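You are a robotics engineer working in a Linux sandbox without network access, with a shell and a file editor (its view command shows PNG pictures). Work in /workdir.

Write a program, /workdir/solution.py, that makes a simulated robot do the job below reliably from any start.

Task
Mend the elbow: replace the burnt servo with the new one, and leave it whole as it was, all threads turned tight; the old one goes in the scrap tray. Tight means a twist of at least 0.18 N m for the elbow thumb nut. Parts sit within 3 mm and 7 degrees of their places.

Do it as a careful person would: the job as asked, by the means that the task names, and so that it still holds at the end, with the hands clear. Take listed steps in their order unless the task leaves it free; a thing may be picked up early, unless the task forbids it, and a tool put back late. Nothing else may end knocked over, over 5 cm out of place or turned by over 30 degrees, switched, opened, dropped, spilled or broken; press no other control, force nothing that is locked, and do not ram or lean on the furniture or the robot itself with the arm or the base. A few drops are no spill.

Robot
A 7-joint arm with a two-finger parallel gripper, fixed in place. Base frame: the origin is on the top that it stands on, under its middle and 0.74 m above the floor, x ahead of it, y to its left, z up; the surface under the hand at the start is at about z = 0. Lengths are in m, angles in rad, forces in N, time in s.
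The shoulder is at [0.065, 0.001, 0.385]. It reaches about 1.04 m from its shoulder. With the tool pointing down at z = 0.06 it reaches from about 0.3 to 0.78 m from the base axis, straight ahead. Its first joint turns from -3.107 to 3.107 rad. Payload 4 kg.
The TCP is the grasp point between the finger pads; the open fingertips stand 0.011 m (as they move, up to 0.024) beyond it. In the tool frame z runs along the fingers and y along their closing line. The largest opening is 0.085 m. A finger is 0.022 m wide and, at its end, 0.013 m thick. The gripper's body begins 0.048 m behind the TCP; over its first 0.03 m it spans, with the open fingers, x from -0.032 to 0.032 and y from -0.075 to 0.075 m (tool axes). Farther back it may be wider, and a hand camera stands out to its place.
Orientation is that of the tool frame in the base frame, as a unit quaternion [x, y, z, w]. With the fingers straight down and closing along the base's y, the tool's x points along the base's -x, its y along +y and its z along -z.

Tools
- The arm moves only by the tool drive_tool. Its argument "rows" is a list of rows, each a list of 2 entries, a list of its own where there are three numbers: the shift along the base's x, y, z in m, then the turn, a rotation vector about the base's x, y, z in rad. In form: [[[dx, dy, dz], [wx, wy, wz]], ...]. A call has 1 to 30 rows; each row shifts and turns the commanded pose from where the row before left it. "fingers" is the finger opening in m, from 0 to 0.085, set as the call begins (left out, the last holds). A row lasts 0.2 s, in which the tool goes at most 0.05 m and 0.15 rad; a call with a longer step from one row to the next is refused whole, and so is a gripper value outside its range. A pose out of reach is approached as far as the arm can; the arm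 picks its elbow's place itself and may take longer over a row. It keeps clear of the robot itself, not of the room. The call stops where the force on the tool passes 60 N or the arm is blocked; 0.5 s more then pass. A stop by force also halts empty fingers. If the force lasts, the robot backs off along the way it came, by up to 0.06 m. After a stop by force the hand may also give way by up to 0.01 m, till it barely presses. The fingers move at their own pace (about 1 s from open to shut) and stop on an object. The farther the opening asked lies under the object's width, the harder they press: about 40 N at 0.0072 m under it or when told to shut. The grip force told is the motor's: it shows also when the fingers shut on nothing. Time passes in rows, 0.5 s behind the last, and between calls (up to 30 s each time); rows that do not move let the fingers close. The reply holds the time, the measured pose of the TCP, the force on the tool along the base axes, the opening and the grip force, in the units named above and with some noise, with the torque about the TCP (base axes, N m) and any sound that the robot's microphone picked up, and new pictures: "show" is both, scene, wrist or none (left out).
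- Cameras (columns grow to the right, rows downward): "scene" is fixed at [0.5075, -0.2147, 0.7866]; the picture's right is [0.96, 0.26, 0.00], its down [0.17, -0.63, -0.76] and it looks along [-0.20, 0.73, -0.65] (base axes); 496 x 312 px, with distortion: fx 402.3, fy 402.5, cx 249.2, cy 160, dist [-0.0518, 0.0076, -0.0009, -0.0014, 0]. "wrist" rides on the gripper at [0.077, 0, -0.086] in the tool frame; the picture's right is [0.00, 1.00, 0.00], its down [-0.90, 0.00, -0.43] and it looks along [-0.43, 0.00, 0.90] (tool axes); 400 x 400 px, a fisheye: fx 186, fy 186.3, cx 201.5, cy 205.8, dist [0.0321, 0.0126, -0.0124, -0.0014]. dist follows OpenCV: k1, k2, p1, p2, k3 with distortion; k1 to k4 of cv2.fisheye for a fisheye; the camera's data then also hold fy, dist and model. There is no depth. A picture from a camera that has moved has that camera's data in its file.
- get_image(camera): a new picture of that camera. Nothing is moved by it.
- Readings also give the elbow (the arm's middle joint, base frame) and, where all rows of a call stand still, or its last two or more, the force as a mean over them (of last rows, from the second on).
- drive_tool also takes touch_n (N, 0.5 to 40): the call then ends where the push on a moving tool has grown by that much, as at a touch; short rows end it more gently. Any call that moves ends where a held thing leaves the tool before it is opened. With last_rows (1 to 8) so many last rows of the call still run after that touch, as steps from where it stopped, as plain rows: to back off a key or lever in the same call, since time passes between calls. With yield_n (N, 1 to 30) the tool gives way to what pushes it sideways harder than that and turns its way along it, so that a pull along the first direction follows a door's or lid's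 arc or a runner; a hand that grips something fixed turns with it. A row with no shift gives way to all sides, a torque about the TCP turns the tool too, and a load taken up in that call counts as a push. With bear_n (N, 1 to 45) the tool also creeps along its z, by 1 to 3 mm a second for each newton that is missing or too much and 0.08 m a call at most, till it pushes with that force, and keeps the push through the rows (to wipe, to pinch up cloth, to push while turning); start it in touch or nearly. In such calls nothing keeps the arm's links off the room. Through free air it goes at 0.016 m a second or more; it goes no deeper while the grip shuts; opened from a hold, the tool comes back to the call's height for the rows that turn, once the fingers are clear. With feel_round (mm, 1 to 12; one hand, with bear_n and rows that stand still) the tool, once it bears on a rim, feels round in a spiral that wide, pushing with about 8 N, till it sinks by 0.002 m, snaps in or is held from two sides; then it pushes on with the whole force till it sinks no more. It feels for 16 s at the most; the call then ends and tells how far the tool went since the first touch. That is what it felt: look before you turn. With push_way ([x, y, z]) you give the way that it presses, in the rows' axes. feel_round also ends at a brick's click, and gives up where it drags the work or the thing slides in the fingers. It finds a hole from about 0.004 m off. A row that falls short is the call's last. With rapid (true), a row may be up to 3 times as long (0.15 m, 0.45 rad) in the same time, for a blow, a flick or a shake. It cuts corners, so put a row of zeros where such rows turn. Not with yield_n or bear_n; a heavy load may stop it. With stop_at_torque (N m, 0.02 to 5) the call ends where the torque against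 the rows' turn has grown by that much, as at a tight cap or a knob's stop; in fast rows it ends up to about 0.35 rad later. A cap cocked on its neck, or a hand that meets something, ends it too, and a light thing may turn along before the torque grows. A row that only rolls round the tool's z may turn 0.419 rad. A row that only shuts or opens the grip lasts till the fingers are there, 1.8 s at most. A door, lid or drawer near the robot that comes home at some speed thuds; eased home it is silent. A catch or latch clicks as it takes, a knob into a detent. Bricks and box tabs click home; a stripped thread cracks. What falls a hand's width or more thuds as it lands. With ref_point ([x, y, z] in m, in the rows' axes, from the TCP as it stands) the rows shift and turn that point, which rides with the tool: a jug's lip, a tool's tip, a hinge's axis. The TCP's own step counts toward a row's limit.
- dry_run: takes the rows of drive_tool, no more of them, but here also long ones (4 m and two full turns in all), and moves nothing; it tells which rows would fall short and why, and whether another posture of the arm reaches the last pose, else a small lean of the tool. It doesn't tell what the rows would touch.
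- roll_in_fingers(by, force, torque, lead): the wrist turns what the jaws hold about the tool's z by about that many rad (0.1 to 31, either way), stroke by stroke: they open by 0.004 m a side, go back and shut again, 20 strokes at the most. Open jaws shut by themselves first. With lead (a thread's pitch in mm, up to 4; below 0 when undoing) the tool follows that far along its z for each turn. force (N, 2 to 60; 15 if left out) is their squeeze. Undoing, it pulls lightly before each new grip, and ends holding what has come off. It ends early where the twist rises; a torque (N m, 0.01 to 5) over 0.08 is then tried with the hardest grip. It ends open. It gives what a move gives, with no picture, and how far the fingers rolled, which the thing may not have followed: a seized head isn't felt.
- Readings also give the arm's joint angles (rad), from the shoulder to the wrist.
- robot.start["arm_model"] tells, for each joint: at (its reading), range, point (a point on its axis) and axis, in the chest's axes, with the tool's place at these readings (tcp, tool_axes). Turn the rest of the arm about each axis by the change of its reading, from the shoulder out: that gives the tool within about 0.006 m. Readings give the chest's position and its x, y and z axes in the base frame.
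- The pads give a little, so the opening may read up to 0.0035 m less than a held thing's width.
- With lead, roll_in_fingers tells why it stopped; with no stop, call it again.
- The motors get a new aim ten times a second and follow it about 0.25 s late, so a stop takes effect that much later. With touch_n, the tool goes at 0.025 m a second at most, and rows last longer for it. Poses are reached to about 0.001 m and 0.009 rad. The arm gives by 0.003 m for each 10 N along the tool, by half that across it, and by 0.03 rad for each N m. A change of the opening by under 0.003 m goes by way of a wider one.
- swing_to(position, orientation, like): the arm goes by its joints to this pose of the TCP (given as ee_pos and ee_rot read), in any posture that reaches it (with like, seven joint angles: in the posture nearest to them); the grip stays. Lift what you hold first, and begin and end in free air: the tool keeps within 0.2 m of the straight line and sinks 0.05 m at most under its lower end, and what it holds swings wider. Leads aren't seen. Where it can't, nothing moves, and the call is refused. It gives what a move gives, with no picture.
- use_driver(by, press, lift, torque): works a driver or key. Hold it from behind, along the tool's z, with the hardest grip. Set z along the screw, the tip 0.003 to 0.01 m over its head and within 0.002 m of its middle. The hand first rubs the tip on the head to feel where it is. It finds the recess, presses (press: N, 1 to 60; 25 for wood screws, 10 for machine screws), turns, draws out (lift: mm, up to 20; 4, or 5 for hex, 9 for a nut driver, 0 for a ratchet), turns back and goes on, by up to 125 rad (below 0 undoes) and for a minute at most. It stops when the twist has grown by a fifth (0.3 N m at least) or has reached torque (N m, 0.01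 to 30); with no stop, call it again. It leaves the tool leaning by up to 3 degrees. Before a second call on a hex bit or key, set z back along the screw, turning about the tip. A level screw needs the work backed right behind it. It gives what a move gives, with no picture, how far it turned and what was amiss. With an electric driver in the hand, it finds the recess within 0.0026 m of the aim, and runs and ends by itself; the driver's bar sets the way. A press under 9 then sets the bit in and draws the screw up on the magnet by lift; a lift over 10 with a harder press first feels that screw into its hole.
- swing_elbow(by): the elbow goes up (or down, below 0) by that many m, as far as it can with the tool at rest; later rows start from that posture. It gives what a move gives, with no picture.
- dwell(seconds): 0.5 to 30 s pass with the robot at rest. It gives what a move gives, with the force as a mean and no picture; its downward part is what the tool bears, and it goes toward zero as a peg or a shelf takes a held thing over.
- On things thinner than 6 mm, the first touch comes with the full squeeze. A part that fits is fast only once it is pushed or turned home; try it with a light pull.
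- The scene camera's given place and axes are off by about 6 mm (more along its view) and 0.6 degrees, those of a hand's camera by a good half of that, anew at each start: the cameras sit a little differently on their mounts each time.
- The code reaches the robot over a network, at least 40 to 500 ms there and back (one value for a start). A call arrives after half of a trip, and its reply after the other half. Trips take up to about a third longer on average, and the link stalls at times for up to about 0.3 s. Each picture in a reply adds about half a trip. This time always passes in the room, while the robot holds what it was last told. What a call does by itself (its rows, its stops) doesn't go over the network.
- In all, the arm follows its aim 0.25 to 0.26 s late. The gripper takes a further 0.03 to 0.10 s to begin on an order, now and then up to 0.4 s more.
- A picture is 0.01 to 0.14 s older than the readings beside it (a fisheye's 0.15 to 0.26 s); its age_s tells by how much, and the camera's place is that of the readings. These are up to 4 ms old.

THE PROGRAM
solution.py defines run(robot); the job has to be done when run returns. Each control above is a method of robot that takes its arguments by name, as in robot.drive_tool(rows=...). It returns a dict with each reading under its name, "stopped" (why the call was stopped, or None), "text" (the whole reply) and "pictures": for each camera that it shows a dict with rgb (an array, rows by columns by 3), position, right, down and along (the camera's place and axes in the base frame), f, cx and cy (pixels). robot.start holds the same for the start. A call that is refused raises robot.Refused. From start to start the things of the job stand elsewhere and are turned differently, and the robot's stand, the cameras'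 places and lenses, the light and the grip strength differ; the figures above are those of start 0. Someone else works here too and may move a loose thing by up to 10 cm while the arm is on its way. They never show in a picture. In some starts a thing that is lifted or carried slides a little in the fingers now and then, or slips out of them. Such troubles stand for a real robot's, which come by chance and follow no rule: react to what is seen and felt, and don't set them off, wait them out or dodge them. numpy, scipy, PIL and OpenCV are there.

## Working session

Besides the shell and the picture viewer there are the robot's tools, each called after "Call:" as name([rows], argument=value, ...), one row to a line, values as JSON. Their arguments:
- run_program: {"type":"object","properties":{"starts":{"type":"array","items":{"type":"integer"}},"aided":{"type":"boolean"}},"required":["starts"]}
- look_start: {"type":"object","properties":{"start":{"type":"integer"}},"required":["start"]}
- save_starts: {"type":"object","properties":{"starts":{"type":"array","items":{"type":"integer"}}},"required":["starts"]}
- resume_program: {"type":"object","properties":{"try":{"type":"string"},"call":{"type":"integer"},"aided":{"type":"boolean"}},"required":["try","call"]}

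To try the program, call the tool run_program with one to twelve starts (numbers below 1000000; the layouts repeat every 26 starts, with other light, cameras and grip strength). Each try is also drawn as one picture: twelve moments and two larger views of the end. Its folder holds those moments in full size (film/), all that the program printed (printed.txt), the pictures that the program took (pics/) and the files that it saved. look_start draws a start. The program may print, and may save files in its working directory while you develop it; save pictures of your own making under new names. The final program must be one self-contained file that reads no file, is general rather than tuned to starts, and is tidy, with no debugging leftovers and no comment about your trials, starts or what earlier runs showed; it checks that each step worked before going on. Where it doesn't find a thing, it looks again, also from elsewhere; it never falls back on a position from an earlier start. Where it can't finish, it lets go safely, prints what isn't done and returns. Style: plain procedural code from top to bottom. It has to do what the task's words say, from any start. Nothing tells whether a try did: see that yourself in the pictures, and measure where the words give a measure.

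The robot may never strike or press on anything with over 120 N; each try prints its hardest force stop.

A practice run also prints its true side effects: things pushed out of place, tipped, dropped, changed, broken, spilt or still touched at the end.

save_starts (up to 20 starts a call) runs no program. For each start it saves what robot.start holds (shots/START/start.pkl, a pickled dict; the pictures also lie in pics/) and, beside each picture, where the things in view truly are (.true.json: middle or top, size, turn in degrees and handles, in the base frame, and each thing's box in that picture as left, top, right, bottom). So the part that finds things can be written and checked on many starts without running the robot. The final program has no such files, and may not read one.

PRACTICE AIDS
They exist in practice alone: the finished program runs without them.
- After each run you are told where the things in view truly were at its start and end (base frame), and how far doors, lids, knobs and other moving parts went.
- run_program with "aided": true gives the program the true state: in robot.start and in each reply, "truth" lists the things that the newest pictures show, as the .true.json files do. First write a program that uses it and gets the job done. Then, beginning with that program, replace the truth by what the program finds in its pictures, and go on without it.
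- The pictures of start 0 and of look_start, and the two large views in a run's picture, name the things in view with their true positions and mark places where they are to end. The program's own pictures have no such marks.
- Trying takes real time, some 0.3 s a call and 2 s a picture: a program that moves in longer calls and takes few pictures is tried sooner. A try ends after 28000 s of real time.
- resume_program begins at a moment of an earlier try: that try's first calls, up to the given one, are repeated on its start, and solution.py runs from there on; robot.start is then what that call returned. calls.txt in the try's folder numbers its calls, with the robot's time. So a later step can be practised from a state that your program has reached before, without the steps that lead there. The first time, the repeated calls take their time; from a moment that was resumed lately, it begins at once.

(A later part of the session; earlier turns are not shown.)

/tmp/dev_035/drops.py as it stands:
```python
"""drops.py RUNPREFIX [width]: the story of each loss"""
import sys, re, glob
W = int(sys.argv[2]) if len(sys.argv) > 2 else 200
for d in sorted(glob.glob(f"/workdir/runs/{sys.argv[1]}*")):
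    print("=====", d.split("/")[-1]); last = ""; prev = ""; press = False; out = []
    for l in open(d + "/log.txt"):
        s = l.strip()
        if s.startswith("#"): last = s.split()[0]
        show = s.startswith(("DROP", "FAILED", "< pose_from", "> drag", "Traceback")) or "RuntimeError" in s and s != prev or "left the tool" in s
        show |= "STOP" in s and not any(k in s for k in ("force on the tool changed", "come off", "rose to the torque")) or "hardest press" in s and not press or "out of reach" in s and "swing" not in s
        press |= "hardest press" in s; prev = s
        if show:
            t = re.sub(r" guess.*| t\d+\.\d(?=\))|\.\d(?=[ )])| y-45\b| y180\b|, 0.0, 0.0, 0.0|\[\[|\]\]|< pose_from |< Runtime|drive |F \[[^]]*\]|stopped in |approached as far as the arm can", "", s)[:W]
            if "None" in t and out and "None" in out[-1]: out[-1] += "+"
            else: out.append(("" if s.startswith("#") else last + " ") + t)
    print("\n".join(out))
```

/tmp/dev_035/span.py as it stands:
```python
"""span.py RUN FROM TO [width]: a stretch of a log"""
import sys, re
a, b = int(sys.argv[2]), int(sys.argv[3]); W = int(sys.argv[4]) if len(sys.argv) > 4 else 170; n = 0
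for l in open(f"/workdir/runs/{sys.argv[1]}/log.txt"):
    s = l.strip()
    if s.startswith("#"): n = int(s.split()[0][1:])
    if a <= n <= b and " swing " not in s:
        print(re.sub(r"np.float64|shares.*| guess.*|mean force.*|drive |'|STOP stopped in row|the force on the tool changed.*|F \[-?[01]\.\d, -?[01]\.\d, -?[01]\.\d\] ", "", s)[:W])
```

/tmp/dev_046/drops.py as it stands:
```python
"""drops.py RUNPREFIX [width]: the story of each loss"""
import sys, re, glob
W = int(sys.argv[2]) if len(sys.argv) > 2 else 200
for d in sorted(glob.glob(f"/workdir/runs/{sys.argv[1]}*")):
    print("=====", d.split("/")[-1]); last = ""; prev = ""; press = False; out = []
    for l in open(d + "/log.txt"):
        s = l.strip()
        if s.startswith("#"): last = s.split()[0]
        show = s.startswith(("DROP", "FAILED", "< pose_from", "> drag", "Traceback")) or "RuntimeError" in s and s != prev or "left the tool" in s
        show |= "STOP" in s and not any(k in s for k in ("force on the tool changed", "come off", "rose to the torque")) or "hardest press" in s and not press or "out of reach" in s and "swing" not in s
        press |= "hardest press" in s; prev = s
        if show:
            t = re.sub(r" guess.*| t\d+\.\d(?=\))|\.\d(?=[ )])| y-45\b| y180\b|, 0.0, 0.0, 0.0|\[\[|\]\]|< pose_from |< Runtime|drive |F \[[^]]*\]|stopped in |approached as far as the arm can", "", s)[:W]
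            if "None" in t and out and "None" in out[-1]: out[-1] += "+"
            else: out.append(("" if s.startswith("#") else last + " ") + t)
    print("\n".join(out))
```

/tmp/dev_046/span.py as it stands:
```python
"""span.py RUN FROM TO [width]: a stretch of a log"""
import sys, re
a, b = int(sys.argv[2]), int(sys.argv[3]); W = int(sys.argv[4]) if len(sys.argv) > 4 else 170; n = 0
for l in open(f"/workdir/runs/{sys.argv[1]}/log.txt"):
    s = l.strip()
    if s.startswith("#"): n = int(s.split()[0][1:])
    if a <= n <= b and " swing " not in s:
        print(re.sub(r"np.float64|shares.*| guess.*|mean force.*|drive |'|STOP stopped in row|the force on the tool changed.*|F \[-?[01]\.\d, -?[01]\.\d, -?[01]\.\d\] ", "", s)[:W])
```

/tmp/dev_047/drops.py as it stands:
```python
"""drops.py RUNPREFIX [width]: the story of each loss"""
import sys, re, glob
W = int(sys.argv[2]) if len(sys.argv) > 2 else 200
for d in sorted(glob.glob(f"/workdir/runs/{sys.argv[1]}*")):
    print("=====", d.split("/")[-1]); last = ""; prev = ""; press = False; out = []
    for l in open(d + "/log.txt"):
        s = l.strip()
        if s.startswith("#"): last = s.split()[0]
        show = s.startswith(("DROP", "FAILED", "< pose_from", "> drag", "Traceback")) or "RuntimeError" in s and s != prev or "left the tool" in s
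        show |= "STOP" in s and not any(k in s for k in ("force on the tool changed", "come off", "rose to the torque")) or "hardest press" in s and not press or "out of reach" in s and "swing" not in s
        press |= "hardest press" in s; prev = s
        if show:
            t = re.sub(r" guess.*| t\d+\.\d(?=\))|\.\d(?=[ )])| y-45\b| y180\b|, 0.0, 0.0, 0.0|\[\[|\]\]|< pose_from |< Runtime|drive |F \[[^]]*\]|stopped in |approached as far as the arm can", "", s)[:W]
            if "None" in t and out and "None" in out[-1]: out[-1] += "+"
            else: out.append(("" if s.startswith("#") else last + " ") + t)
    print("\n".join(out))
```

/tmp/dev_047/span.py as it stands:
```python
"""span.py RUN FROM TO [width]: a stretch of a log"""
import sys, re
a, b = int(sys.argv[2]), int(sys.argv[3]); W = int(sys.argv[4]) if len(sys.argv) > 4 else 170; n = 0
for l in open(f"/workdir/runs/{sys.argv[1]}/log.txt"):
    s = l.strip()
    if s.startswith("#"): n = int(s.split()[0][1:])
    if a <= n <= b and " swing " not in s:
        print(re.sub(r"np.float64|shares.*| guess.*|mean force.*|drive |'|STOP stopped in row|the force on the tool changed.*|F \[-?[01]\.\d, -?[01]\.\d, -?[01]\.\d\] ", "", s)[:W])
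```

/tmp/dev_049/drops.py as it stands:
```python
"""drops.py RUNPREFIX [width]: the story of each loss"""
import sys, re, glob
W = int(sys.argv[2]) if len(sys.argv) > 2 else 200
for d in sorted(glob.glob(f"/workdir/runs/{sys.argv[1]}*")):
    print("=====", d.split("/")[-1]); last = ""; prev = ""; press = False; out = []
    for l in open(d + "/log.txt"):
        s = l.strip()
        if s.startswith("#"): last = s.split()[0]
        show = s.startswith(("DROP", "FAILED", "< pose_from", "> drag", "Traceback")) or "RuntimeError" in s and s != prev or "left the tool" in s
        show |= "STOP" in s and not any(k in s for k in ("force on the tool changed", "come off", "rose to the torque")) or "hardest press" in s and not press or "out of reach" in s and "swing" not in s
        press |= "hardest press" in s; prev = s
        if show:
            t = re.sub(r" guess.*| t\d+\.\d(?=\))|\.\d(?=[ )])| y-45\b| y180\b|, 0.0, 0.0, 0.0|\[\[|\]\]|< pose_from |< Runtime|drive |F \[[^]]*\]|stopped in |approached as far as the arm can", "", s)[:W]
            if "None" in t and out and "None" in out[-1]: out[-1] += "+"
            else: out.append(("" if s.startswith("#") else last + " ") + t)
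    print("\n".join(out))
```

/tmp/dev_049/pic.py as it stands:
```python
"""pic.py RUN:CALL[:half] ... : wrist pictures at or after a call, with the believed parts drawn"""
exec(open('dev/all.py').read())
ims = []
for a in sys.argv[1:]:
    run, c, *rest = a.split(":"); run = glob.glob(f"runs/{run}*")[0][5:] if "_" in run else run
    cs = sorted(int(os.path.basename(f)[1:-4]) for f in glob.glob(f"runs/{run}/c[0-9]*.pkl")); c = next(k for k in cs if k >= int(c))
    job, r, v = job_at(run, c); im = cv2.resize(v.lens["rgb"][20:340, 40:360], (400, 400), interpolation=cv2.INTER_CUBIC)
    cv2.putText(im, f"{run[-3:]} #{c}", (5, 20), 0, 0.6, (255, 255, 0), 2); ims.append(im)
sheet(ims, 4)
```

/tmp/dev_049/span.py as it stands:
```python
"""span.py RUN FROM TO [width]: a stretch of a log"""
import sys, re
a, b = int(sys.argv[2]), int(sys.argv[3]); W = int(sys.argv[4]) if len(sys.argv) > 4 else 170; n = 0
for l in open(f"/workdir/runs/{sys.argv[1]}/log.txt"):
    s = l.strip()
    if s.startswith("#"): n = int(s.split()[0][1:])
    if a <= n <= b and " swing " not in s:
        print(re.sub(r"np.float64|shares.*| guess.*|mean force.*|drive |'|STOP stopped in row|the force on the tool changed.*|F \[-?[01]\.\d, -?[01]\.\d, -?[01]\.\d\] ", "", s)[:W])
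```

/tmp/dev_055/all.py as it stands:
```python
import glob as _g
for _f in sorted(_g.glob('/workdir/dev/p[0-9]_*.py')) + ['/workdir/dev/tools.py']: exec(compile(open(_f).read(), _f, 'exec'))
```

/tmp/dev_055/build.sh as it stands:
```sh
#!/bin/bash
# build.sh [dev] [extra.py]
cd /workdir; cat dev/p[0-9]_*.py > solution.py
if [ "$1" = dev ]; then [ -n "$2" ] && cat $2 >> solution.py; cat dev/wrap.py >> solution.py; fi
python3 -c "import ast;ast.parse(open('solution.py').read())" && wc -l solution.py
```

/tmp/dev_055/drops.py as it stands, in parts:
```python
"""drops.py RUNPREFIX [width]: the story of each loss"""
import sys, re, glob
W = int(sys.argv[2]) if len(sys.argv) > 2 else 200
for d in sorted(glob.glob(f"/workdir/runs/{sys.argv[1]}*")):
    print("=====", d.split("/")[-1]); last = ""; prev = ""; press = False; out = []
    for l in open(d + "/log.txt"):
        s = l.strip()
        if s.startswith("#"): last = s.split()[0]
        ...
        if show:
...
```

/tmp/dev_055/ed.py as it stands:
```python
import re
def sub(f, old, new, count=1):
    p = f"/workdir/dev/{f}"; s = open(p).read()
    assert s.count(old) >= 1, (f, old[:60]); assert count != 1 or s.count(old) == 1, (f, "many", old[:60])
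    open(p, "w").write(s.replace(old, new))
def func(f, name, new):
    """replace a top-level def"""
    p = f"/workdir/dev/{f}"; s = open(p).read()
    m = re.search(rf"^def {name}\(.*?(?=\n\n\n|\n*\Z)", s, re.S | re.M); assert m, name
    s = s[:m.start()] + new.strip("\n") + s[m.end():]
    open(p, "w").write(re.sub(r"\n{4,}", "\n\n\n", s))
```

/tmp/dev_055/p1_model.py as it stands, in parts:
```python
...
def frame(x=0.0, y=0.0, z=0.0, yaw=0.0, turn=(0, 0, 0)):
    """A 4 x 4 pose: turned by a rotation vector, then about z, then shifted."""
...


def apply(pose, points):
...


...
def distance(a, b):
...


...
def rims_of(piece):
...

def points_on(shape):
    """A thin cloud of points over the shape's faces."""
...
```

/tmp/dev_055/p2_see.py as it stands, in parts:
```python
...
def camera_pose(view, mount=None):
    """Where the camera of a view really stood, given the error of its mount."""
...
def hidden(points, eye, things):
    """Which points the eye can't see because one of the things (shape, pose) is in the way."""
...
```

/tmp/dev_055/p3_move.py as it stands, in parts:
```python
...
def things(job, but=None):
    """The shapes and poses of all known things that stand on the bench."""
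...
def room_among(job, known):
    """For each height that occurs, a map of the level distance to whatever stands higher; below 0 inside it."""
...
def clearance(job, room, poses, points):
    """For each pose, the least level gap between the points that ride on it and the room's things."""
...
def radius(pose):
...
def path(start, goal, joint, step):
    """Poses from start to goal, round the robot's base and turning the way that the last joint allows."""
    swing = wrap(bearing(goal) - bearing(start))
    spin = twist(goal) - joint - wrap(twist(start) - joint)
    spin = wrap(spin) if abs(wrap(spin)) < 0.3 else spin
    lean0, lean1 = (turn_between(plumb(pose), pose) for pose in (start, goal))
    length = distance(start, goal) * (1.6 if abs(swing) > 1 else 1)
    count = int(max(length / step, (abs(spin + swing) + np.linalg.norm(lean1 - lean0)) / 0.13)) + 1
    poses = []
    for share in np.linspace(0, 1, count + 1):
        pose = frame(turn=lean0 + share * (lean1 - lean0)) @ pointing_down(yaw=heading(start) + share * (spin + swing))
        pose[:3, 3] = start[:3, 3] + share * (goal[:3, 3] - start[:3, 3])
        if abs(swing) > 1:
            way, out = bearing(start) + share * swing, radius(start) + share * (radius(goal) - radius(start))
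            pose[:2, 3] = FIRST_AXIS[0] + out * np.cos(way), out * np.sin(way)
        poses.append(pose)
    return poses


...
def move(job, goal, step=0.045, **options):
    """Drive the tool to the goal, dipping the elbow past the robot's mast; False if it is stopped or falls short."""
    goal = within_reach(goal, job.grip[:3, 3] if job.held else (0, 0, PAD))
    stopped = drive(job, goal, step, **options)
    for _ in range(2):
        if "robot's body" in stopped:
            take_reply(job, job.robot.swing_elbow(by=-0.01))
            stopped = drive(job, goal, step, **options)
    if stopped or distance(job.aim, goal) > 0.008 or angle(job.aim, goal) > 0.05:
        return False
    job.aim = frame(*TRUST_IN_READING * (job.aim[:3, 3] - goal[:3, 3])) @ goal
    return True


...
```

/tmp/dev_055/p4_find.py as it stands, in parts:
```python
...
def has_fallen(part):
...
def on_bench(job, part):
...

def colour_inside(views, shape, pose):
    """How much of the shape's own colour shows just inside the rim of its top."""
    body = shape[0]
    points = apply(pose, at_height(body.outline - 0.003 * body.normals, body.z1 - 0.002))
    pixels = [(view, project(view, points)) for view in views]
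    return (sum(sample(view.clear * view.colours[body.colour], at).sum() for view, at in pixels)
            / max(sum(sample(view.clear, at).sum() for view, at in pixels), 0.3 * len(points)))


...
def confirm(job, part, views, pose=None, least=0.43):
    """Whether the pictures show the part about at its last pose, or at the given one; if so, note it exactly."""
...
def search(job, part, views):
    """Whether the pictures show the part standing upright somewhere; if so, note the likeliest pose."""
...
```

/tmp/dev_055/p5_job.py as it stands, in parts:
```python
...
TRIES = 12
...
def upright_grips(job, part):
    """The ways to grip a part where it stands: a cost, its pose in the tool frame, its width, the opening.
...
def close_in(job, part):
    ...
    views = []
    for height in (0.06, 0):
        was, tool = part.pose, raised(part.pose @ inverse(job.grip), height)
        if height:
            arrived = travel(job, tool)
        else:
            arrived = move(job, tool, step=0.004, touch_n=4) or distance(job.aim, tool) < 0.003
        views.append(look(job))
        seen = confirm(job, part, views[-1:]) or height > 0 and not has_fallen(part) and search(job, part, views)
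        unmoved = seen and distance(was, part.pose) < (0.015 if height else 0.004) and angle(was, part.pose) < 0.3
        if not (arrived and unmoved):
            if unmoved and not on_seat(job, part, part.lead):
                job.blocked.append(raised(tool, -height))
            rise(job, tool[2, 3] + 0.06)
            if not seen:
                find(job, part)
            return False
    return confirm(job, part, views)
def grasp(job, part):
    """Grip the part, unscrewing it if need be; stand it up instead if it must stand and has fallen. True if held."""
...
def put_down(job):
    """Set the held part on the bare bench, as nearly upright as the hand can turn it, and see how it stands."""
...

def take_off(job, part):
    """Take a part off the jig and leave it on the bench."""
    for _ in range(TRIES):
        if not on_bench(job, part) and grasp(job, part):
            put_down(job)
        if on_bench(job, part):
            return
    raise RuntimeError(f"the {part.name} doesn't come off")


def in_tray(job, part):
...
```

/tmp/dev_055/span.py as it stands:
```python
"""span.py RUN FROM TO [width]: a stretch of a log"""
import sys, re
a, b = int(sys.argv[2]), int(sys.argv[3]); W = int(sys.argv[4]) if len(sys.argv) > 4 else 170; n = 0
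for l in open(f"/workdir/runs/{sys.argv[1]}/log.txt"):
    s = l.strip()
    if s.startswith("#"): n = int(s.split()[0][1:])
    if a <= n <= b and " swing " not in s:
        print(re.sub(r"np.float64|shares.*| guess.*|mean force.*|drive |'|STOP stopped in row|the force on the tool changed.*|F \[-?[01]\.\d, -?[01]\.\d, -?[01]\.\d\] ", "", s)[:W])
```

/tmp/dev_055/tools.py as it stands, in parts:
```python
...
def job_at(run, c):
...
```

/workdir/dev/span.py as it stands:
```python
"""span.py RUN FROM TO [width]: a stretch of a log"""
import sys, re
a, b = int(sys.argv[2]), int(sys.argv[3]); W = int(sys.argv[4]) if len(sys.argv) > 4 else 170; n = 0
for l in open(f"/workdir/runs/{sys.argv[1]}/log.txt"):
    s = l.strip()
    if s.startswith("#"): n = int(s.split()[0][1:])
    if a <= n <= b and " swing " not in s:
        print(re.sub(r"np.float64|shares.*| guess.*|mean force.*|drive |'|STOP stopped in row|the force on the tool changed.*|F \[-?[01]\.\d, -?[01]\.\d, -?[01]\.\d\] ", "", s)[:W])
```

```bash
cd /workdir; python3 dev/drops.py 056 2>&1 | cut -c1-220 | head -70
```

```text
===== 056_start320
#54 DROP back nut
#74 back nut (54 93 3 y-82) tilt 25 TRUE (52 90 10 y44) tilt 27 1.72, 25.28
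#74 > drag back nut
#75 Error the back nut is out of the hand's reach
#90 DROP bridge
#105 bridge (70 -3 83 y0) tilt 0 TRUE (70 -3 83 y0) tilt 0 1.8, 2.05
#164 DROP horn
#181 horn (29 -131 -1 y-0) tilt 0 TRUE (28 -131 -0 y-1) tilt 0 2.19, 2.06
#181 > drag back nut
#206 back nut (53 90 3 y13) tilt 27 TRUE (50 88 10 y44) tilt 23 1.51, 26.55
#206 > drag back nut
#235 back nut (50 88 0 y166) tilt 0 TRUE (50 88 0 y-34) tilt 0 1.68, 1.39
#247 DROP burnt servo
#263 burnt servo (168 -17 12 y7) tilt 90 TRUE (184 -2 12 y44) tilt 90 1.89, 89.83
#413 > drag back nut
#414 Error the back nut is out of the hand's reach
#521 t1782 3  (-80 2 66 y89)  w24 g0 q1 -0.83 q7 -0.58 el 0.68 STOP row 3: the held thing left the tool; the commanded pose is
#535 horn (-142 -99 17 y89) tilt 145 TRUE (-142 -104 8 y44) tilt 147 1.69, 145.1
#555 horn (-142 -99 17 y80) tilt 147 TRUE (-142 -104 8 y44) tilt 147 1.67, 146.84
#591 horn (73 -145 13 y77) tilt 90 TRUE (75 -135 13 y44) tilt 90 1.77, 89.97
#628 horn (59 -160 -1 y177) tilt 0 TRUE (59 -160 -0 y177) tilt 0 2.24, 1.19
#641 DROP horn
#661 horn (69 -5 11 y169) tilt 0 TRUE (69 -6 12 y-9) tilt 0 1.9, 2.17
#702 horn (69 -5 11 y-9) tilt 0 TRUE (69 -6 12 y-9) tilt 0 1.98, 1.89
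#733 horn (69 -5 11 y170) tilt 0 TRUE (69 -6 12 y-9) tilt 0 1.86, 2.16
#756 horn (69 -5 11 y169) tilt 0 TRUE (69 -6 12 y-9) tilt 0 1.89, 2.42
#778 horn (69 -5 11 y-8) tilt 0 TRUE (69 -6 12 y-9) tilt 0 1.7, 2.09
#778 Error the horn doesn't go onto its seat
===== 056_start321
#32 DROP front nut
#49 front nut (-146 -137 0 y129) tilt 0 TRUE (-145 -138 0 y72) tilt 0 1.9, 0.95
#64 DROP back nut
#135 t1848 roll_ 0 {'by': -31, 'force': 25, 'torque': 0.6, 'lead': -1} (1 49 129 y-116)  w40 g0 q1 0.14 q7 0.99 el 0.68 STOP it turns too hard, or the strokes slip, at about 0.58 N m mean force: [0.11
#174 DROP bridge
#193 bridge (32 83 9 y-157) tilt 9 TRUE (33 84 14) tilt 9 1.75, 9.35
#228 DROP forearm
#243 forearm (57 -140 -0 y3) tilt 0 TRUE (58 -141 0 y2) tilt 0 2.59, 1.01
#258 DROP horn
#275 horn (58 -1 11 y3) tilt 0 TRUE (59 -2 11 y2) tilt 0 1.78, 1.34
#391 t2548 3  (57 -142 146 y-176)  w23 g0 q1 0.02 q7 0.49 el 0.63 STOP row 3: the held thing left the tool; the commanded pose is
#404 forearm (40 -128 -0 y15) tilt 0 TRUE (41 -129 0 y14) tilt 0 2.66, 1.56
===== 056_start322
#119 DROP horn
#137 horn (-80 4 21 y-0) tilt 0 TRUE (-81 4 22 y-0) tilt 0 1.86, 2.43
#151 t723 3  (-90 120 86 y89)  w23 g0 q1 -1.18 q7 -0.92 el 0.69 STOP row 3: the held thing left the tool; the commanded pose is
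#167 horn (-89 128 -1 y177) tilt 0 TRUE (-91 127 0 y-0) tilt 0 1.8, 2.02
#181 DROP burnt servo
#199 burnt servo (240 39 23 y-95) tilt 104 TRUE (255 24 18 y45) tilt 103 1.65, 104.08
#213 DROP burnt servo
#235 burnt servo (342 89 26 y4) tilt 90 TRUE (319 87 26 y45) tilt 90 1.89, 90.31
#343 DROP front nut
#358 front nut None  TRUE (60 -130 0 y88) tilt 0 0.75, 73.55++++++++++++
#515 Error the front nut is nowhere to be seen
#528 front nut None  TRUE (60 -130 0 y88) tilt 0 0.96, 89.53+++++++++++++
#703 Error the front nut is nowhere to be seen
#717 DROP bridge
#735 bridge (-247 29 0 y-49) tilt 0 TRUE (-248 28 5 y45) tilt 180 1.92, 0.85
#790 front nut None  TRUE (60 -130 0 y88) tilt 0 0.55, 1.41++++++++++++
#953 Error the front nut is nowhere to be seen
===== 056_start323
#55 DROP back nut
#74 back nut (110 100 0 y-73) tilt 0 TRUE (110 100 0 y-31) tilt 0 1.96, 1.04
#110 DROP forearm
#125 forearm (237 -101 -0 y-2) tilt 0 TRUE (238 -102 -0 y-2) tilt 0 2.59, 1.17
#138 DROP horn
#157 horn (71 -1 11 y3) tilt 0 TRUE (72 -1 11 y3) tilt 0 1.79, 1.77
#176 horn (38 42 11 y-6) tilt 0 TRUE (38 41 11 y-4) tilt 0 1.46, 2.28
#220 DROP burnt servo
#237 burnt servo (187 84 12 y-2) tilt 90 TRUE (167 78 11 y-44) tilt 90 1.49, 90.21
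```

```bash
cd /workdir; grep -n "Traceback\|Refused" runs/056_start324/log.txt | head; n=$(grep -n "Refused" runs/056_start324/log.txt | head -1 | cut -d: -f1); sed -n $((n-30)),$((n+3))p runs/056_start324/log.txt | cut -c1-220; tail -25 runs/056_start324/log.txt | cut -c1-220
```

```text
700:Refused: row 1 steps farther than a row can; nothing moved
722:Refused: row 1 steps farther than a row can; nothing moved
744:Refused: row 1 steps farther than a row can; nothing moved
766:Refused: row 1 steps farther than a row can; nothing moved
796:Refused: row 1 steps farther than a row can; nothing moved
        #486 t1677 drive 1  (464.9 279.6 198.9 y-174.9 t33.6) F [0.0, -0.1, 0.2] w69.8 g0 q1 0.88 q7 0.02 el 0.47  
        #487 t1679 drive 2  (464.6 281.0 249.6 y-175.0 t34.8) F [-0.1, -0.2, 0.0] w69.8 g0 q1 0.88 q7 0.01 el 0.49  
        #488 t1683 drive 18  (428.3 311.9 251.9 y-51.2 t28.3) F [0.4, 0.0, 1.1] w69.8 g0 q1 0.90 q7 2.06 el 0.50  
        #489 t1684 drive 1  (425.6 311.9 228.9 y-51.4 t27.7) F [0.1, 1.0, 1.6] w69.8 g0 q1 0.90 q7 2.06 el 0.51  
        #490 t1686 drive 1  (433.4 312.3 227.5 y-51.2 t28.5) F [-0.8, -0.4, -0.3] w69.8 g0 q1 0.90 q7 2.06 el 0.49  
        #491 t1687 drive 1 {'show': 'wrist'} (433.2 312.4 227.0 y-51.2 t28.5) F [0.1, 0.2, 0.3] w69.8 g0 q1 0.90 q7 2.06 el 0.49  
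      < pose_from front nut None   [[0.86, 92.9]] guess [[0.0, 0.0, 1.0, 0.6638], [0.0, 1.0, 0.0, 0.7162], [-1.0, 0.0, 0.0, 0.014]]
      < glimpse front nut (-575.0 -5.0 13.5 y-6.8 t89.9)
      > look_round front nut
        #492 t1696 drive 1  (427.7 310.5 226.3 y-51.5 t27.0) F [-0.2, -0.1, -0.2] w69.8 g0 q1 0.90 q7 2.06 el 0.49  
        #493 t1697 drive 1  (427.4 310.8 225.6 y-51.5 t27.0) F [-0.1, -0.1, 0.7] w69.8 g0 q1 0.90 q7 2.06 el 0.49  
        ^^^^^^^^^^^^^^
  File "solution.py", line 993, in look_round
    if travel(job, tool):
       ~~~~~~^^^^^^^^^^^
  File "solution.py", line 827, in travel
    arrived = move(job, corner)
  File "solution.py", line 1784, in move
    return _move(job, goal, step, **options)
  File "solution.py", line 727, in move
    stopped = drive(job, goal, step, **options)
  File "solution.py", line 718, in drive
    take_reply(job, job.robot.drive_tool(rows=rows[first:first + 30], **options))
                    ~~~~~~~~~~~~~~~~~~~~^^^^^^^^^^^^^^^^^^^^^^^^^^^^^^^^^^^^^^^^
  File "solution.py", line 1801, in call
    r = getattr(s.r, name)(**k); _L.n += 1
    return self._answer()
           ~~~~~~~~~~~~^^
Refused: row 1 steps farther than a row can; nothing moved

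      ^^^^^^^^^^^^^^
Refused: row 1 steps farther than a row can; nothing moved

  t):
           ~~~~~~~~^^^^^^^^^^^
  File "solution.py", line 1470, in close_in
    arrived = travel(job, tool)
  File "solution.py", line 827, in travel
    arrived = move(job, corner)
  File "solution.py", line 1784, in move
    return _move(job, goal, step, **options)
  File "solution.py", line 727, in move
    stopped = drive(job, goal, step, **options)
  File "solution.py", line 718, in drive
    take_reply(job, job.robot.drive_tool(rows=rows[first:first + 30], **options))
                    ~~~~~~~~~~~~~~~~~~~~^^^^^^^^^^^^^^^^^^^^^^^^^^^^^^^^^^^^^^^^
  File "solution.py", line 1801, in call
    r = getattr(s.r, name)(**k); _L.n += 1
    return self._answer()
           ~~~~~~~~~~~~^^
Refused: row 1 steps farther than a row can; nothing moved

> stand_back 
```

```bash
cd /workdir; python3 dev/drops.py 056 2>&1 | cut -c1-170 | sed -n 70,130p; for s in 322 324; do grep -n -B3 -A6 "DROP front nut" runs/056_start$s/log.txt | cut -c1-200; done
```

```text
#237 burnt servo (187 84 12 y-2) tilt 90 TRUE (167 78 11 y-44) tilt 90 1.49, 90.21
#354 t1141 5  (237 -101 121 y177)  w22 g0 q1 0.60 q7 -0.28 el 0.55 STOP row 1: the held thing left the tool; the commanded pose is
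#367 forearm (213 -114 18 y138) tilt 99 TRUE (233 -108 15 y-44) tilt 90 1.75, 99.47
#399 forearm (275 -66 14 y-74) tilt 76 TRUE (285 -81 15 y-44) tilt 90 1.33, 75.63
#399 > drag forearm
#419 forearm (239 -65 15 y4) tilt 90 TRUE (252 -79 15 y-44) tilt 90 2.19, 90.06
#451 forearm (267 -64 15 y-2) tilt 90 TRUE (280 -79 15 y-44) tilt 90 2.33, 89.91
#483 forearm (270 -64 14 y-79) tilt 76 TRUE (280 -80 15 y-44) tilt 90 1.37, 76.27
#483 > drag forearm
#503 forearm (233 -64 15 y12) tilt 90 TRUE (247 -79 15 y-44) tilt 90 2.18, 90.33
#533 forearm (261 -61 -0 y-89) tilt 0 TRUE (262 -61 -0 y-89) tilt 0 2.36, 1.52
#547 t1630 13  (262 -62 124 y90)  w22 g0 q1 0.93 q7 -1.49 el 0.53 STOP row 1: the held thing left the tool; the commanded pose is
#560 forearm (264 -50 -0 y-83) tilt 0 TRUE (264 -50 -0 y-82) tilt 0 2.63, 3.43
===== 056_start324
#31 DROP front nut
#47 front nut None  TRUE (-0 50 94 y0) tilt 0 1.68, 0.42++++++++++++++
#226 Error the front nut is nowhere to be seen
#241 DROP back nut
#259 back nut (160 114 0 y-116) tilt 0 TRUE (159 114 0 y-129) tilt 0 1.99, 2.19
#272 DROP bridge
#289 bridge (-121 11 22 y174) tilt 0 TRUE (-122 11 27 y-44) tilt 180 1.79, 0.22
#346 DROP horn
#366 horn (63 85 -1 y1) tilt 0  1.68, 1.82
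#378 front nut None   0.54, 89.22++++++++
===== 056_start325
#74 DROP bridge
#90 bridge (-11 1 93 y165) tilt 8 TRUE (-12 2 99) tilt 10 1.72, 8.2
#123 DROP forearm
#150 DROP horn
#169 horn (61 -1 11 y178) tilt 0 TRUE (60 0 12 y-1) tilt 0 1.71, 2.44
#193 DROP horn
#210 horn (62 172 -1 y-140) tilt 0 TRUE (62 173 0 y39) tilt 0 1.87, 1.38
#222 DROP burnt servo
#239 burnt servo None  TRUE (-22 -153 13) tilt 86 0.36, 166.65++
#267 burnt servo (-42 -148 13 y-104) tilt 89 TRUE (-22 -153 13) tilt 86 1.55, 88.93
===== 056_start326
#32 DROP front nut
#49 front nut (182 -118 0 y16) tilt 0 TRUE (181 -117 0 y155) tilt 0 2.02, 1.36
#88 DROP bridge
#105 bridge (322 -48 0 y168) tilt 0 TRUE (321 -48 0 y-11) tilt 0 1.94, 3.59
#138 DROP horn
#164 > drag horn
#207 DROP horn
#224 horn (44 40 11 y-23) tilt 0 TRUE (43 40 11 y-24) tilt 0 1.86, 1.62
#262 DROP burnt servo
#448 burnt servo (346 101 3 y-5) tilt 0 TRUE (345 101 3 y-5) tilt 0 2.03, 0.52
===== 056_start327
#119 DROP horn
#134 horn (-0 0 58 y179) tilt 0 TRUE (0 0 59 y0) tilt 0 1.95, 1.17
#172 DROP burnt servo
#188 burnt servo (49 24 34 y-0) tilt 90 TRUE (72 24 35 y0) tilt 90 1.61, 90.11
475-  > insert front nut
476-    #342 t1126 drive 5 {'touch_n': 15} (-90.2 -128.7 38.7 y114.4 t0.6) F [0.4, 0.4, 0.4] w26.5 g11 q1 -1.58 q7 -0.04 el 0.61  
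477-    #343 t1128 drive 3  (-90.7 -128.8 147.5 y114.4 t0.6) F [0.8, 0.5, 0.0] w26.5 g12 q1 -1.56 q7 -0.08 el 0.67  
478:    DROP front nut
479-    #344 t1129 drive 2 {'fingers': 0.0474} (-30.6 -76.9 148.0 y128.2 t0.6) F [0.4, -0.1, 0.3] w47.4 g0 q1 -1.44 q7 -0.03 el 0.67  heard: thud
480-    #345 t1130 drive 1 {'fingers': 0} (-30.8 -76.9 147.6 y128.1 t0.7) F [0.0, -0.4, 0.2] w0.0 g27 q1 -1.45 q7 -0.03 el 0.67  mean force: [0.11, 0.07, 0.24] | heard: thud, thud
481-  < insert False (-29.8 -76.7 121.8 y83.3 t0.1)
482-  > put_down front nut
483-    > note_loss front nut
484-      #346 t1131 drive 1  (-31.3 -75.9 160.5 y128.1 t0.7) F [-0.7, -0.7, -0.3] w0.0 g26 q1 -1.44 q7 -0.03 el 0.68  
40-    < free_spot front nut (-75.0 -120.0 0.0 y79.3 t0.0)
41-    #30 t281 drive 5 {'touch_n': 15} (-1.6 -50.1 146.9 y-10.8 t0.6) F [0.2, -0.7, -0.6] w27.5 g18 q1 -0.26 q7 2.78 el 0.63  
42-    #31 t282 drive 1  (-1.5 -50.2 147.4 y-10.8 t0.5) F [-0.7, -0.5, 0.4] w27.5 g18 q1 -0.26 q7 2.78 el 0.63  
43:    DROP front nut
44-    #32 t283 drive 2 {'fingers': 0.0474} (-13.2 -60.9 148.1 y-24.6 t0.5) F [0.4, 0.3, 0.4] w47.6 g0 q1 -0.27 q7 2.59 el 0.64  
45-    #33 t285 drive 1 {'fingers': 0} (-13.2 -60.7 147.8 y-24.5 t0.5) F [0.0, 0.2, -0.2] w0.0 g32 q1 -0.27 q7 2.59 el 0.64  mean force: [0.18, -0.05, -0.03] | heard: thud, thud
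46-    #34 t287 swing 0 {'by': 0.3} (-13.3 -60.4 148.3 y-24.5 t0.5) F [-0.3, -0.2, 0.7] w0.0 g32 q1 -0.04 q7 2.93 el 0.68  out of reach, approached as far as the arm can: row 1
47-    > note_loss front nut
48-      #35 t288 drive 1  (-13.6 -60.3 160.0 y-24.5 t0.5) F [0.6, -0.3, -0.7] w0.0 g33 q1 -0.04 q7 2.93 el 0.69  
49-      #36 t290 drive 1 {'fingers': 0.07} (-13.5 -60.3 160.0 y-24.5 t0.5) F [-0.3, -0.6, -0.3] w69.8 g0 q1 -0.04 q7 2.93 el 0.69  mean force: [0.01, 0.06, -0.06]
```

```bash
cd /workdir; python3 dev/span.py 056_start320 655 705 170; python3 dev/span.py 056_start320 405 420 170
```

```text
#655 t2096 17  (107.8 -15.0 155.9 y168.7 t0.4) w69.7 g0 q1 -0.83 q7 0.19 el 0.67
#656 t2097 2 {touch_n: 4} (107.6 -15.0 129.3 y168.8 t0.3) w69.7 g0 q1 -0.84 q7 0.20 el 0.65
#657 t2098 1 {show: wrist} (107.6 -15.0 129.3 y168.8 t0.3) w69.7 g0 q1 -0.84 q7 0.20 el 0.65
#658 t2103 17  (41.4 -37.1 128.2 y48.2 t0.1) w69.7 g0 q1 -0.59 q7 -1.38 el 0.65
#660 t2106 1 {touch_n: 4} (42.3 -36.6 128.6 y48.9 t0.2) w69.7 g0 q1 -0.87 q7 -1.77 el 0.68
#661 t2107 1 {show: wrist} (42.2 -36.6 128.6 y48.9 t0.1) w69.7 g0 q1 -0.87 q7 -1.77 el 0.68
< pose_from horn (69.8 -5.6 11.0 y169.4 t0.0) tilt 0 TRUE (69.4 -6.0 12.0 y-9.2 t0.0) tilt 0 [[1.9, 2.17]]
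< find horn None (69.8 -5.6 11.0 y169.4 t0.0) TRUE (69.4 -6.0 12.0 y-9.2 t0.0) tilt 0 
> grasp horn
#663 t2117 1 {fingers: 0.045} (42.4 -36.8 127.6 y48.9 t0.2) w45.5 g0 q1 -0.87 q7 -1.77 el 0.68  
#664 t2122 23  (69.1 -5.2 127.1 y-145.3 t0.2) w45.5 g0 q1 -1.25 q7 0.37 el 0.66
#665 t2124 2 {touch_n: 4} (69.4 -5.3 97.3 y-145.6 t0.2) w45.5 g0 q1 -1.25 q7 0.33 el 0.64
#666 t2125 1 {show: wrist} (69.4 -5.5 97.7 y-145.6 t0.3) w45.5 g0 q1 -1.25 q7 0.33 el 0.64
< confirm horn True (69.6 -5.5 11.0 y169.4 t0.0) TRUE (69.4 -6.0 12.0 y-9.2 t0.0) tilt 0 
#667 t2129 16 {touch_n: 4} (70.4 -6.0 60.9 y-145.6 t0.2) w45.5 g0 q1 -1.22 q7 0.30 el 0.62  12: 
#668 t2130 1 {show: wrist} (70.2 -6.0 60.8 y-145.6 t0.3) w45.5 g0 q1 -1.23 q7 0.30 el 0.62
< confirm horn True (69.1 -5.9 11.0 y169.7 t0.0) TRUE (69.4 -6.0 12.0 y-9.2 t0.0) tilt 0 
#669 t2131 1  (69.7 -5.5 97.2 y-145.4 t0.0) w45.5 g0 q1 -1.25 q7 0.34 el 0.64
< grasp False grip [ 0.  0. 26.] [-0.  0.] (69.7 -5.5 71.2 y169.6 t0.0)  
> grasp horn
#671 t2133 1 {fingers: 0.0365} (69.6 -5.5 96.8 y-145.6 t0.1) w36.0 g0 q1 -1.25 q7 0.34 el 0.64  
#672 t2134 1  (69.6 -5.6 120.7 y-145.6 t0.0) w36.0 g0 q1 -1.26 q7 0.36 el 0.65
#673 t2136 7  (68.6 -6.0 120.1 y-100.1 t0.3) w36.0 g0 q1 -1.36 q7 1.00 el 0.63
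#675 t2140 2 {touch_n: 4} (68.8 -5.9 96.8 y-100.2 t0.3) w36.0 g0 q1 -1.09 q7 1.39 el 0.66
#676 t2141 1 {show: wrist} (69.0 -5.9 96.9 y-100.2 t0.2) w36.0 g0 q1 -1.09 q7 1.39 el 0.66
< confirm horn True (69.5 -5.9 11.0 y171.1 t0.0) TRUE (69.4 -6.0 12.0 y-9.2 t0.0) tilt 0 
#677 t2144 15 {touch_n: 4} (69.6 -5.8 66.9 y-99.6 t0.3) w36.0 g0 q1 -1.08 q7 1.39 el 0.64  9: 
#678 t2145 1 {show: wrist} (69.7 -5.9 66.9 y-99.6 t0.3) w36.0 g0 q1 -1.08 q7 1.39 el 0.64
< confirm horn True (69.1 -5.9 11.0 y170.7 t0.0) TRUE (69.4 -6.0 12.0 y-9.2 t0.0) tilt 0 
#679 t2146 1  (69.2 -6.5 96.9 y-99.7 t0.3) w36.0 g0 q1 -1.09 q7 1.40 el 0.66
< grasp False grip [ 0. -0. 26.] [-0.  0.] (69.1 -6.5 70.9 y170.3 t0.3)  
> grasp horn
#681 t2148 1 {fingers: 0.045} (69.2 -6.2 97.3 y-99.7 t0.3) w44.9 g0 q1 -1.09 q7 1.40 el 0.66  
#682 t2149 1  (68.7 -6.1 120.8 y-99.7 t0.3) w44.9 g0 q1 -1.10 q7 1.40 el 0.67
#683 t2152 13  (69.5 -5.3 120.4 y170.9 t0.2) w44.9 g0 q1 -0.85 q7 0.23 el 0.67
#684 t2154 2 {touch_n: 4} (69.3 -6.0 97.0 y170.9 t0.2) w44.9 g0 q1 -0.86 q7 0.24 el 0.66
#685 t2155 1 {show: wrist} (69.2 -6.1 97.2 y170.9 t0.4) w44.9 g0 q1 -0.86 q7 0.24 el 0.66
< confirm horn True (69.5 -5.4 11.0 y170.9 t0.0) TRUE (69.4 -6.0 12.0 y-9.2 t0.0) tilt 0 
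#686 t2159 15 {touch_n: 4} (69.2 -6.9 37.1 y170.9 t0.2) w44.9 g0 q1 -0.88 q7 0.26 el 0.62
#687 t2160 1 {show: wrist} (69.3 -6.8 37.5 y170.9 t0.4) w44.9 g0 q1 -0.88 q7 0.26 el 0.62
< confirm horn False (69.5 -5.4 11.0 y170.9 t0.0) TRUE (69.4 -6.0 12.0 y-9.2 t0.0) tilt 0 
#688 t2162 2  (68.6 -5.8 97.7 y170.8 t0.4) w44.9 g0 q1 -0.86 q7 0.24 el 0.66
> find horn
#689 t2163 3  (67.7 -5.9 220.2 y170.9 t0.4) w44.9 g0 q1 -0.83 q7 0.19 el 0.72
#690 t2164 1  (69.2 -5.1 220.1 y169.5 t0.4) w44.9 g0 q1 -0.82 q7 0.17 el 0.72
#691 t2165 1 {show: wrist} (69.2 -5.3 220.4 y169.5 t0.4) w44.9 g0 q1 -0.82 q7 0.17 el 0.72
< glimpse horn (70.0 -5.0 17.5 y167.1 t0.0)
> look_round horn
#692 t2170 17  (57.1 31.3 219.3 y-70.1 t0.3) w44.9 g0 q1 -1.11 q7 1.84 el 0.72
#693 t2171 1  (57.2 32.8 193.9 y-70.1 t0.3) w44.9 g0 q1 -1.10 q7 1.82 el 0.71
#694 t2173 2 {touch_n: 4} (56.6 32.4 154.7 y-70.2 t0.3) w44.9 g0 q1 -1.08 q7 1.80 el 0.69
#695 t2174 1 {show: wrist} (56.8 32.2 155.1 y-70.2 t0.3) w44.9 g0 q1 -1.08 q7 1.80 el 0.70
#696 t2178 17  (109.9 -13.7 155.1 y169.1 t0.1) w44.9 g0 q1 -0.82 q7 0.21 el 0.67
#697 t2180 2 {touch_n: 4} (109.4 -14.1 129.3 y169.2 t0.2) w44.9 g0 q1 -0.82 q7 0.22 el 0.65
#698 t2181 1 {show: wrist} (109.4 -14.1 129.6 y169.2 t0.2) w44.9 g0 q1 -0.82 q7 0.22 el 0.66
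#699 t2186 17  (42.9 -36.0 128.9 y48.7 t0.1) w44.9 g0 q1 -0.57 q7 -1.36 el 0.64
#701 t2188 1 {touch_n: 4} (43.0 -36.1 128.0 y48.8 t0.0) w44.9 g0 q1 -0.83 q7 -1.71 el 0.68
#702 t2190 1 {show: wrist} (43.0 -36.1 127.9 y48.8 t0.0) w44.9 g0 q1 -0.83 q7 -1.71 el 0.68
< pose_from horn (69.7 -5.9 11.0 y-9.2 t0.0) tilt 0 TRUE (69.4 -6.0 12.0 y-9.2 t0.0) tilt 0 [[1.98, 1.89]]
< find horn None (69.7 -5.9 11.0 y-9.2 t0.0) TRUE (69.4 -6.0 12.0 y-9.2 t0.0) tilt 0 
< grasp False grip [ 0.  0. 26.] [-0.  0.] (43.0 -36.1 101.9 y48.8 t0.0)  
> grasp horn
#704 t2200 1 {fingers: 0.0365} (42.9 -36.1 127.9 y48.8 t0.0) w36.1 g0 q1 -0.83 q7 -1.71 el 0.68  
#705 t2202 11  (70.1 -7.0 128.2 y125.8 t0.2) w36.1 g0 q1 -0.98 q7 -0.77 el 0.68
#405 t1201 11 {touch_n: 5} (-0.6 -50.8 125.1 y51.1 t0.9) w27.2 g32 q1 -0.67 q7 -1.26 el 0.67  6: 
#406 t1202 11 {touch_n: 7} (-0.7 -50.8 125.2 y51.1 t0.6) w26.9 g32 q1 -0.67 q7 -1.25 el 0.67  5: 
< insert True (-0.2 -50.7 99.6 y5.6 t0.2)
#407 t1263 roll_ 0 {by: 31, force: 15, torque: 0.25, lead: 1} (-0.6 -50.0 122.8 y-48.7 t0.3) w40.8 g0 q1 -0.47 q7 -2.76 el 0.62  
#408 t1323 roll_ 0 {by: 31, force: 15, torque: 0.25, lead: 1} (-0.3 -50.8 121.4 y-48.8 t0.2) w40.8 g0 q1 -0.48 q7 -2.76 el 0.62  
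#409 t1376 roll_ 0 {by: 31, force: 15, torque: 0.25, lead: 1} (-0.4 -50.2 121.5 y16.4 t0.7) w40.8 g0 q1 -0.58 q7 -1.75 el 0.65 STOP the twist at the wrist rose to the tor
#410 t1388 roll_ 0 {by: 1, force: 15, torque: 0.33, lead: 1} (-0.4 -50.4 121.4 y13.7 t0.5) w40.8 g0 q1 -0.58 q7 -1.79 el 0.65 STOP the twist at the wrist rose to the torq
#411 t1389 1 {fingers: 0.0444} (-0.5 -50.3 121.3 y13.7 t0.4) w44.7 g0 q1 -0.58 q7 -1.79 el 0.65  
#412 t1391 5  (-1.2 -50.5 171.8 y13.7 t0.6) w44.7 g0 q1 -0.53 q7 -1.87 el 0.68
#413 t1392 1 {show: wrist} (-1.3 -50.6 171.3 y13.7 t0.5) w44.7 g0 q1 -0.53 q7 -1.87 el 0.67
< confirm front nut True (-0.0 -49.9 94.0 y0.0 t0.2) TRUE (-0.8 -50.3 94.4 y-92.2 t0.0) tilt 0 
> put_on back nut
> grasp back nut
> drag back nut
#414 t1394 1 {fingers: 0} (-1.3 -50.6 171.4 y13.7 t0.4) w0.0 g26 q1 -0.53 q7 -1.87 el 0.67  
< RuntimeError the back nut is out of the hands reach
< RuntimeError the back nut is out of the hands reach
< RuntimeError the back nut is out of the hands reach
> stand_back
#415 t1396 2  (-1.0 -50.5 249.9 y13.7 t0.7) w0.0 g27 q1 -0.46 q7 -1.98 el 0.71
#416 t1397 3  (-1.1 -50.4 359.6 y13.6 t0.6) w0.0 g27 q1 -0.39 q7 -2.11 el 0.75
> take_off front nut
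> grasp front nut
#418 t1400 1 {fingers: 0.0444} (-1.3 -50.8 360.0 y13.7 t0.5) w44.1 g0 q1 -0.40 q7 -2.10 el 0.74  
#419 t1404 17  (0.2 -49.2 349.2 y134.9 t0.2) w44.1 g0 q1 -0.70 q7 -0.25 el 0.77
#420 t1405 3  (-0.2 -50.3 220.1 y134.8 t0.4) w44.1 g0 q1 -0.76 q7 -0.15 el 0.73
```

```bash
cd /workdir; python3 dev/pic.py 056_start320:413 056_start320:668 056_start320:685 056_start320:687; python3 dev/span.py 056_start320 703 780 170 | grep -v "^#" | cut -c1-130; sed -n '/^def hidden/,/^def /p' dev/p2_see.py
```

```text
< confirm horn True (69.7 -5.5 11.0 y-9.1 t0.0) TRUE (69.4 -6.0 12.0 y-9.2 t0.0) tilt 0 
< confirm horn True (69.6 -5.5 11.0 y-10.8 t0.0) TRUE (69.4 -6.0 12.0 y-9.2 t0.0) tilt 0 
< grasp False grip [ 0.  0. 26.] [-0. -0.] (69.6 -6.6 71.7 y-9.2 t0.2)  
> grasp horn
< confirm horn True (69.6 -5.3 11.0 y-9.8 t0.0) TRUE (69.4 -6.0 12.0 y-9.2 t0.0) tilt 0 
< confirm horn False (69.6 -5.3 11.0 y-9.8 t0.0) TRUE (69.4 -6.0 12.0 y-9.2 t0.0) tilt 0 
> find horn
< glimpse horn (70.0 -5.0 17.5 y-165.2 t0.0)
> look_round horn
< pose_from horn (69.6 -5.9 11.0 y170.2 t0.0) tilt 0 TRUE (69.4 -6.0 12.0 y-9.2 t0.0) tilt 0 [[1.86, 2.16]]
< find horn None (69.6 -5.9 11.0 y170.2 t0.0) TRUE (69.4 -6.0 12.0 y-9.2 t0.0) tilt 0 
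< grasp False grip [ 0. -0. 26.] [-0.  0.] (57.6 33.1 128.9 y109.5 t0.2)  
> grasp horn
< confirm horn True (69.4 -5.4 11.0 y170.8 t0.0) TRUE (69.4 -6.0 12.0 y-9.2 t0.0) tilt 0 
< confirm horn False (69.4 -5.4 11.0 y170.8 t0.0) TRUE (69.4 -6.0 12.0 y-9.2 t0.0) tilt 0 
> find horn
< glimpse horn (70.0 -5.0 17.5 y167.1 t0.0)
> look_round horn
< pose_from horn (69.6 -5.8 11.0 y169.3 t0.0) tilt 0 TRUE (69.4 -6.0 12.0 y-9.2 t0.0) tilt 0 [[1.89, 2.42]]
< find horn None (69.6 -5.8 11.0 y169.3 t0.0) TRUE (69.4 -6.0 12.0 y-9.2 t0.0) tilt 0 
< grasp False grip [ 0.  0. 26.] [-0.  0.] (43.9 -35.4 101.4 y49.0 t0.2)  
> grasp horn
< confirm horn True (69.4 -5.7 11.0 y170.2 t0.0) TRUE (69.4 -6.0 12.0 y-9.2 t0.0) tilt 0 
< confirm horn False (69.4 -5.7 11.0 y170.2 t0.0) TRUE (69.4 -6.0 12.0 y-9.2 t0.0) tilt 0 
> find horn
< glimpse horn (70.0 -5.0 17.5 y134.8 t0.0)
> look_round horn
< pose_from horn (69.5 -5.6 11.0 y-8.2 t0.0) tilt 0 TRUE (69.4 -6.0 12.0 y-9.2 t0.0) tilt 0 [[1.7, 2.09]]
< find horn None (69.5 -5.6 11.0 y-8.2 t0.0) TRUE (69.4 -6.0 12.0 y-9.2 t0.0) tilt 0 
< grasp False grip [ 0. -0. 26.] [-0.  0.] (58.1 33.2 129.0 y-70.2 t0.1)  
< RuntimeError the horn doesnt go onto its seat
> stand_back
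def hidden(points, eye, things):
    """Which points the eye can't see because one of the things (shape, pose) is in the way."""
    result = np.zeros(len(points), bool)
    for shape, pose in things:
        back = inverse(pose)
        start = apply(back, points)
        ray = apply(back, eye) - start
        for piece in shape:
            if piece.z1 == piece.z0:
                continue
            depth = np.c_[piece.reach - start[:, :2] @ NORMALS.T, piece.z1 - start[:, 2], start[:, 2] - piece.z0]
            rate = np.c_[ray[:, :2] @ NORMALS.T, ray[:, 2], -ray[:, 2]] + 1e-12
            crossing = (depth - 0.0003) / rate
            enters = np.max(np.where(rate < 0, crossing, 0), 1)
            leaves = np.min(np.where(rate > 0, crossing, 1), 1)
            result |= np.maximum(enters, 0) < leaves
    return result


def edges_of(shape):
```

View /workdir/pics/t.png

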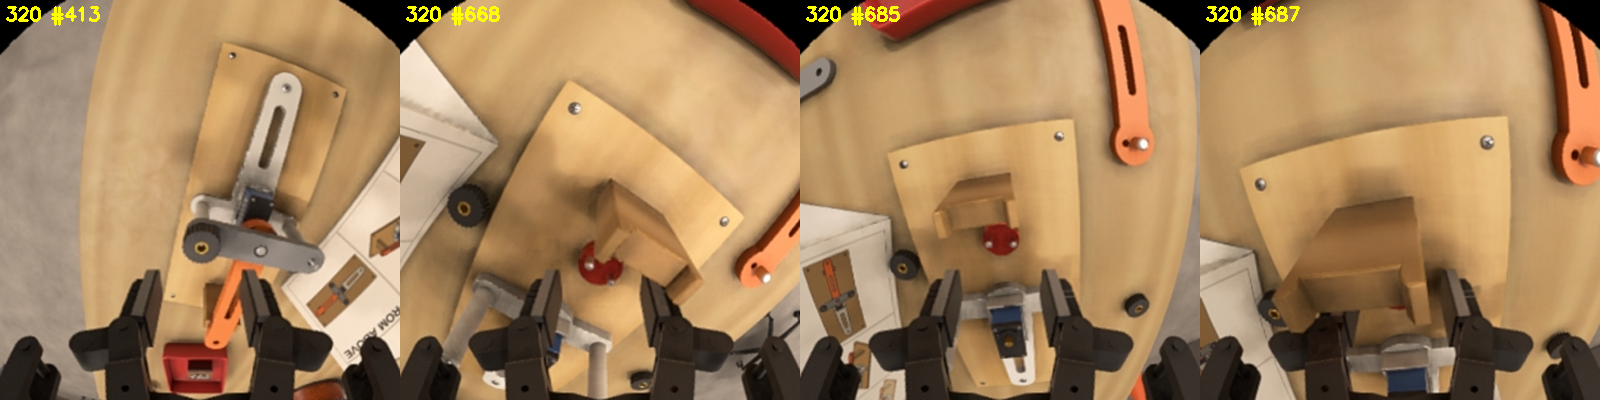

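```bash
cd /workdir; cat > /tmp/e5.py <<'EOF'
exec(open('/workdir/dev/ed.py').read())
sub('p3_move.py', '''    length = distance(start, goal) * (1.6 if abs(swing) > 1 else 1)
''', '''    around = [swing * max(radius(start), radius(goal)), radius(goal) - radius(start), goal[2, 3] - start[2, 3]]
    length = np.linalg.norm(around) if abs(swing) > 1 else distance(start, goal)
''')
sub('p4_find.py', '''def colour_inside(views, shape, pose):''', '''def in_the_open(job, part):
    """Whether the part stands on the bench, a finger's thickness from all other things."""
    room = room_among(job, things(job, but=part))
    return on_bench(job, part) and clearance(job, room, part.pose, points_on(part.shape))[0] > 0.012


def is_hidden(job, part, view):
    rims = apply(part.pose, rims_of(part.shape[0]))
    return hidden(rims, camera_pose(view)[:3, 3], things(job, but=part)).mean() > 0.5


def colour_inside(views, shape, pose):''')
sub('p5_job.py', '''        seen = confirm(job, part, views[-1:]) or height > 0 and not has_fallen(part) and search(job, part, views)
''', '''        seen = confirm(job, part, views[-1:]) or (
            not has_fallen(part) and search(job, part, views) if height else is_hidden(job, part, views[-1]))
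''')
sub('p5_job.py', '''            return False
    return confirm(job, part, views)
''', '''            return False
    return confirm(job, part, views) or is_hidden(job, part, views[-1])
''')
func('p5_job.py', 'take_off', '''def take_off(job, part):
    """Take a part off the jig and leave it on the bench, in the open if there is room."""
    for _ in range(TRIES):
        if not in_the_open(job, part) and grasp(job, part):
            put_down(job)
        if in_the_open(job, part):
            return
    if not on_bench(job, part):
        raise RuntimeError(f"the {part.name} doesn't come off")
''')
EOF
python3 /tmp/e5.py; dev/build.sh; cat > /tmp/op.py <<'EOF'
exec(open('/workdir/dev/all.py').read())
import re
job, r, v = job_at('056_start320', 687); print('hidden', is_hidden(job, job.parts[4], v))
for run in [r.split('/')[1] for p in ('04[678]*', '05[356]*') for r in sorted(glob.glob('runs/' + p))]:
    L = open(f'runs/{run}/log.txt').read().split('\n')
    try: i = next(i for i, l in enumerate(L) if l.startswith('> scrap')); c = next(int(re.search(r'#(\d+)', l).group(1)) for l in L[i:] if 'show' in l)
    except StopIteration: continue
    job = job_at(run, c)[0]
    g = [int(1000 * clearance(job, room_among(job, things(job, but=p)), p.pose, points_on(p.shape))[0]) for p in job.parts[:5] if p.pose is not None]
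    if min(g) < 22: print(run, g)
job = job_at('056_start320', 235)[0]; job.parts[1].pose = job.jig @ frame(0.05, 0.088); print([round(o[0], 2) for o in sorted(upright_grips(job, job.parts[1]), key=lambda o: o[0])[:5]])
EOF
python3 /tmp/op.py
```

```text
1781 solution.py
hidden True
046_start215 [36, 23, 21, 51, 46]
046_start220 [33, 9, 56, 11, 46]
046_start222 [28, 16, 25, 6, 14]
047_start229 [37, 21, 56, 31, 43]
047_start237 [36, 40, 21, 36, 26]
053_start314 [36, 23, 31, 21, 33]
053_start315 [36, 14, 20, 16, 23]
053_start317 [46, 27, 21, 51, 38]
053_start319 [36, 26, 21, 51, 33]
055_start235 [36, 43, 21, 51, 33]
055_start303 [43, 21, 8, 21, 36]
055_start314 [36, 23, 31, 21, 36]
055_start317 [46, 30, 21, 51, 53]
056_start320 [56, 1, 30, 31, 46]
056_start321 [53, 36, 13, 36, 58]
056_start323 [36, 16, 37, 30, 55]
056_start326 [30, 9, 21, 9, 46]
[]
```

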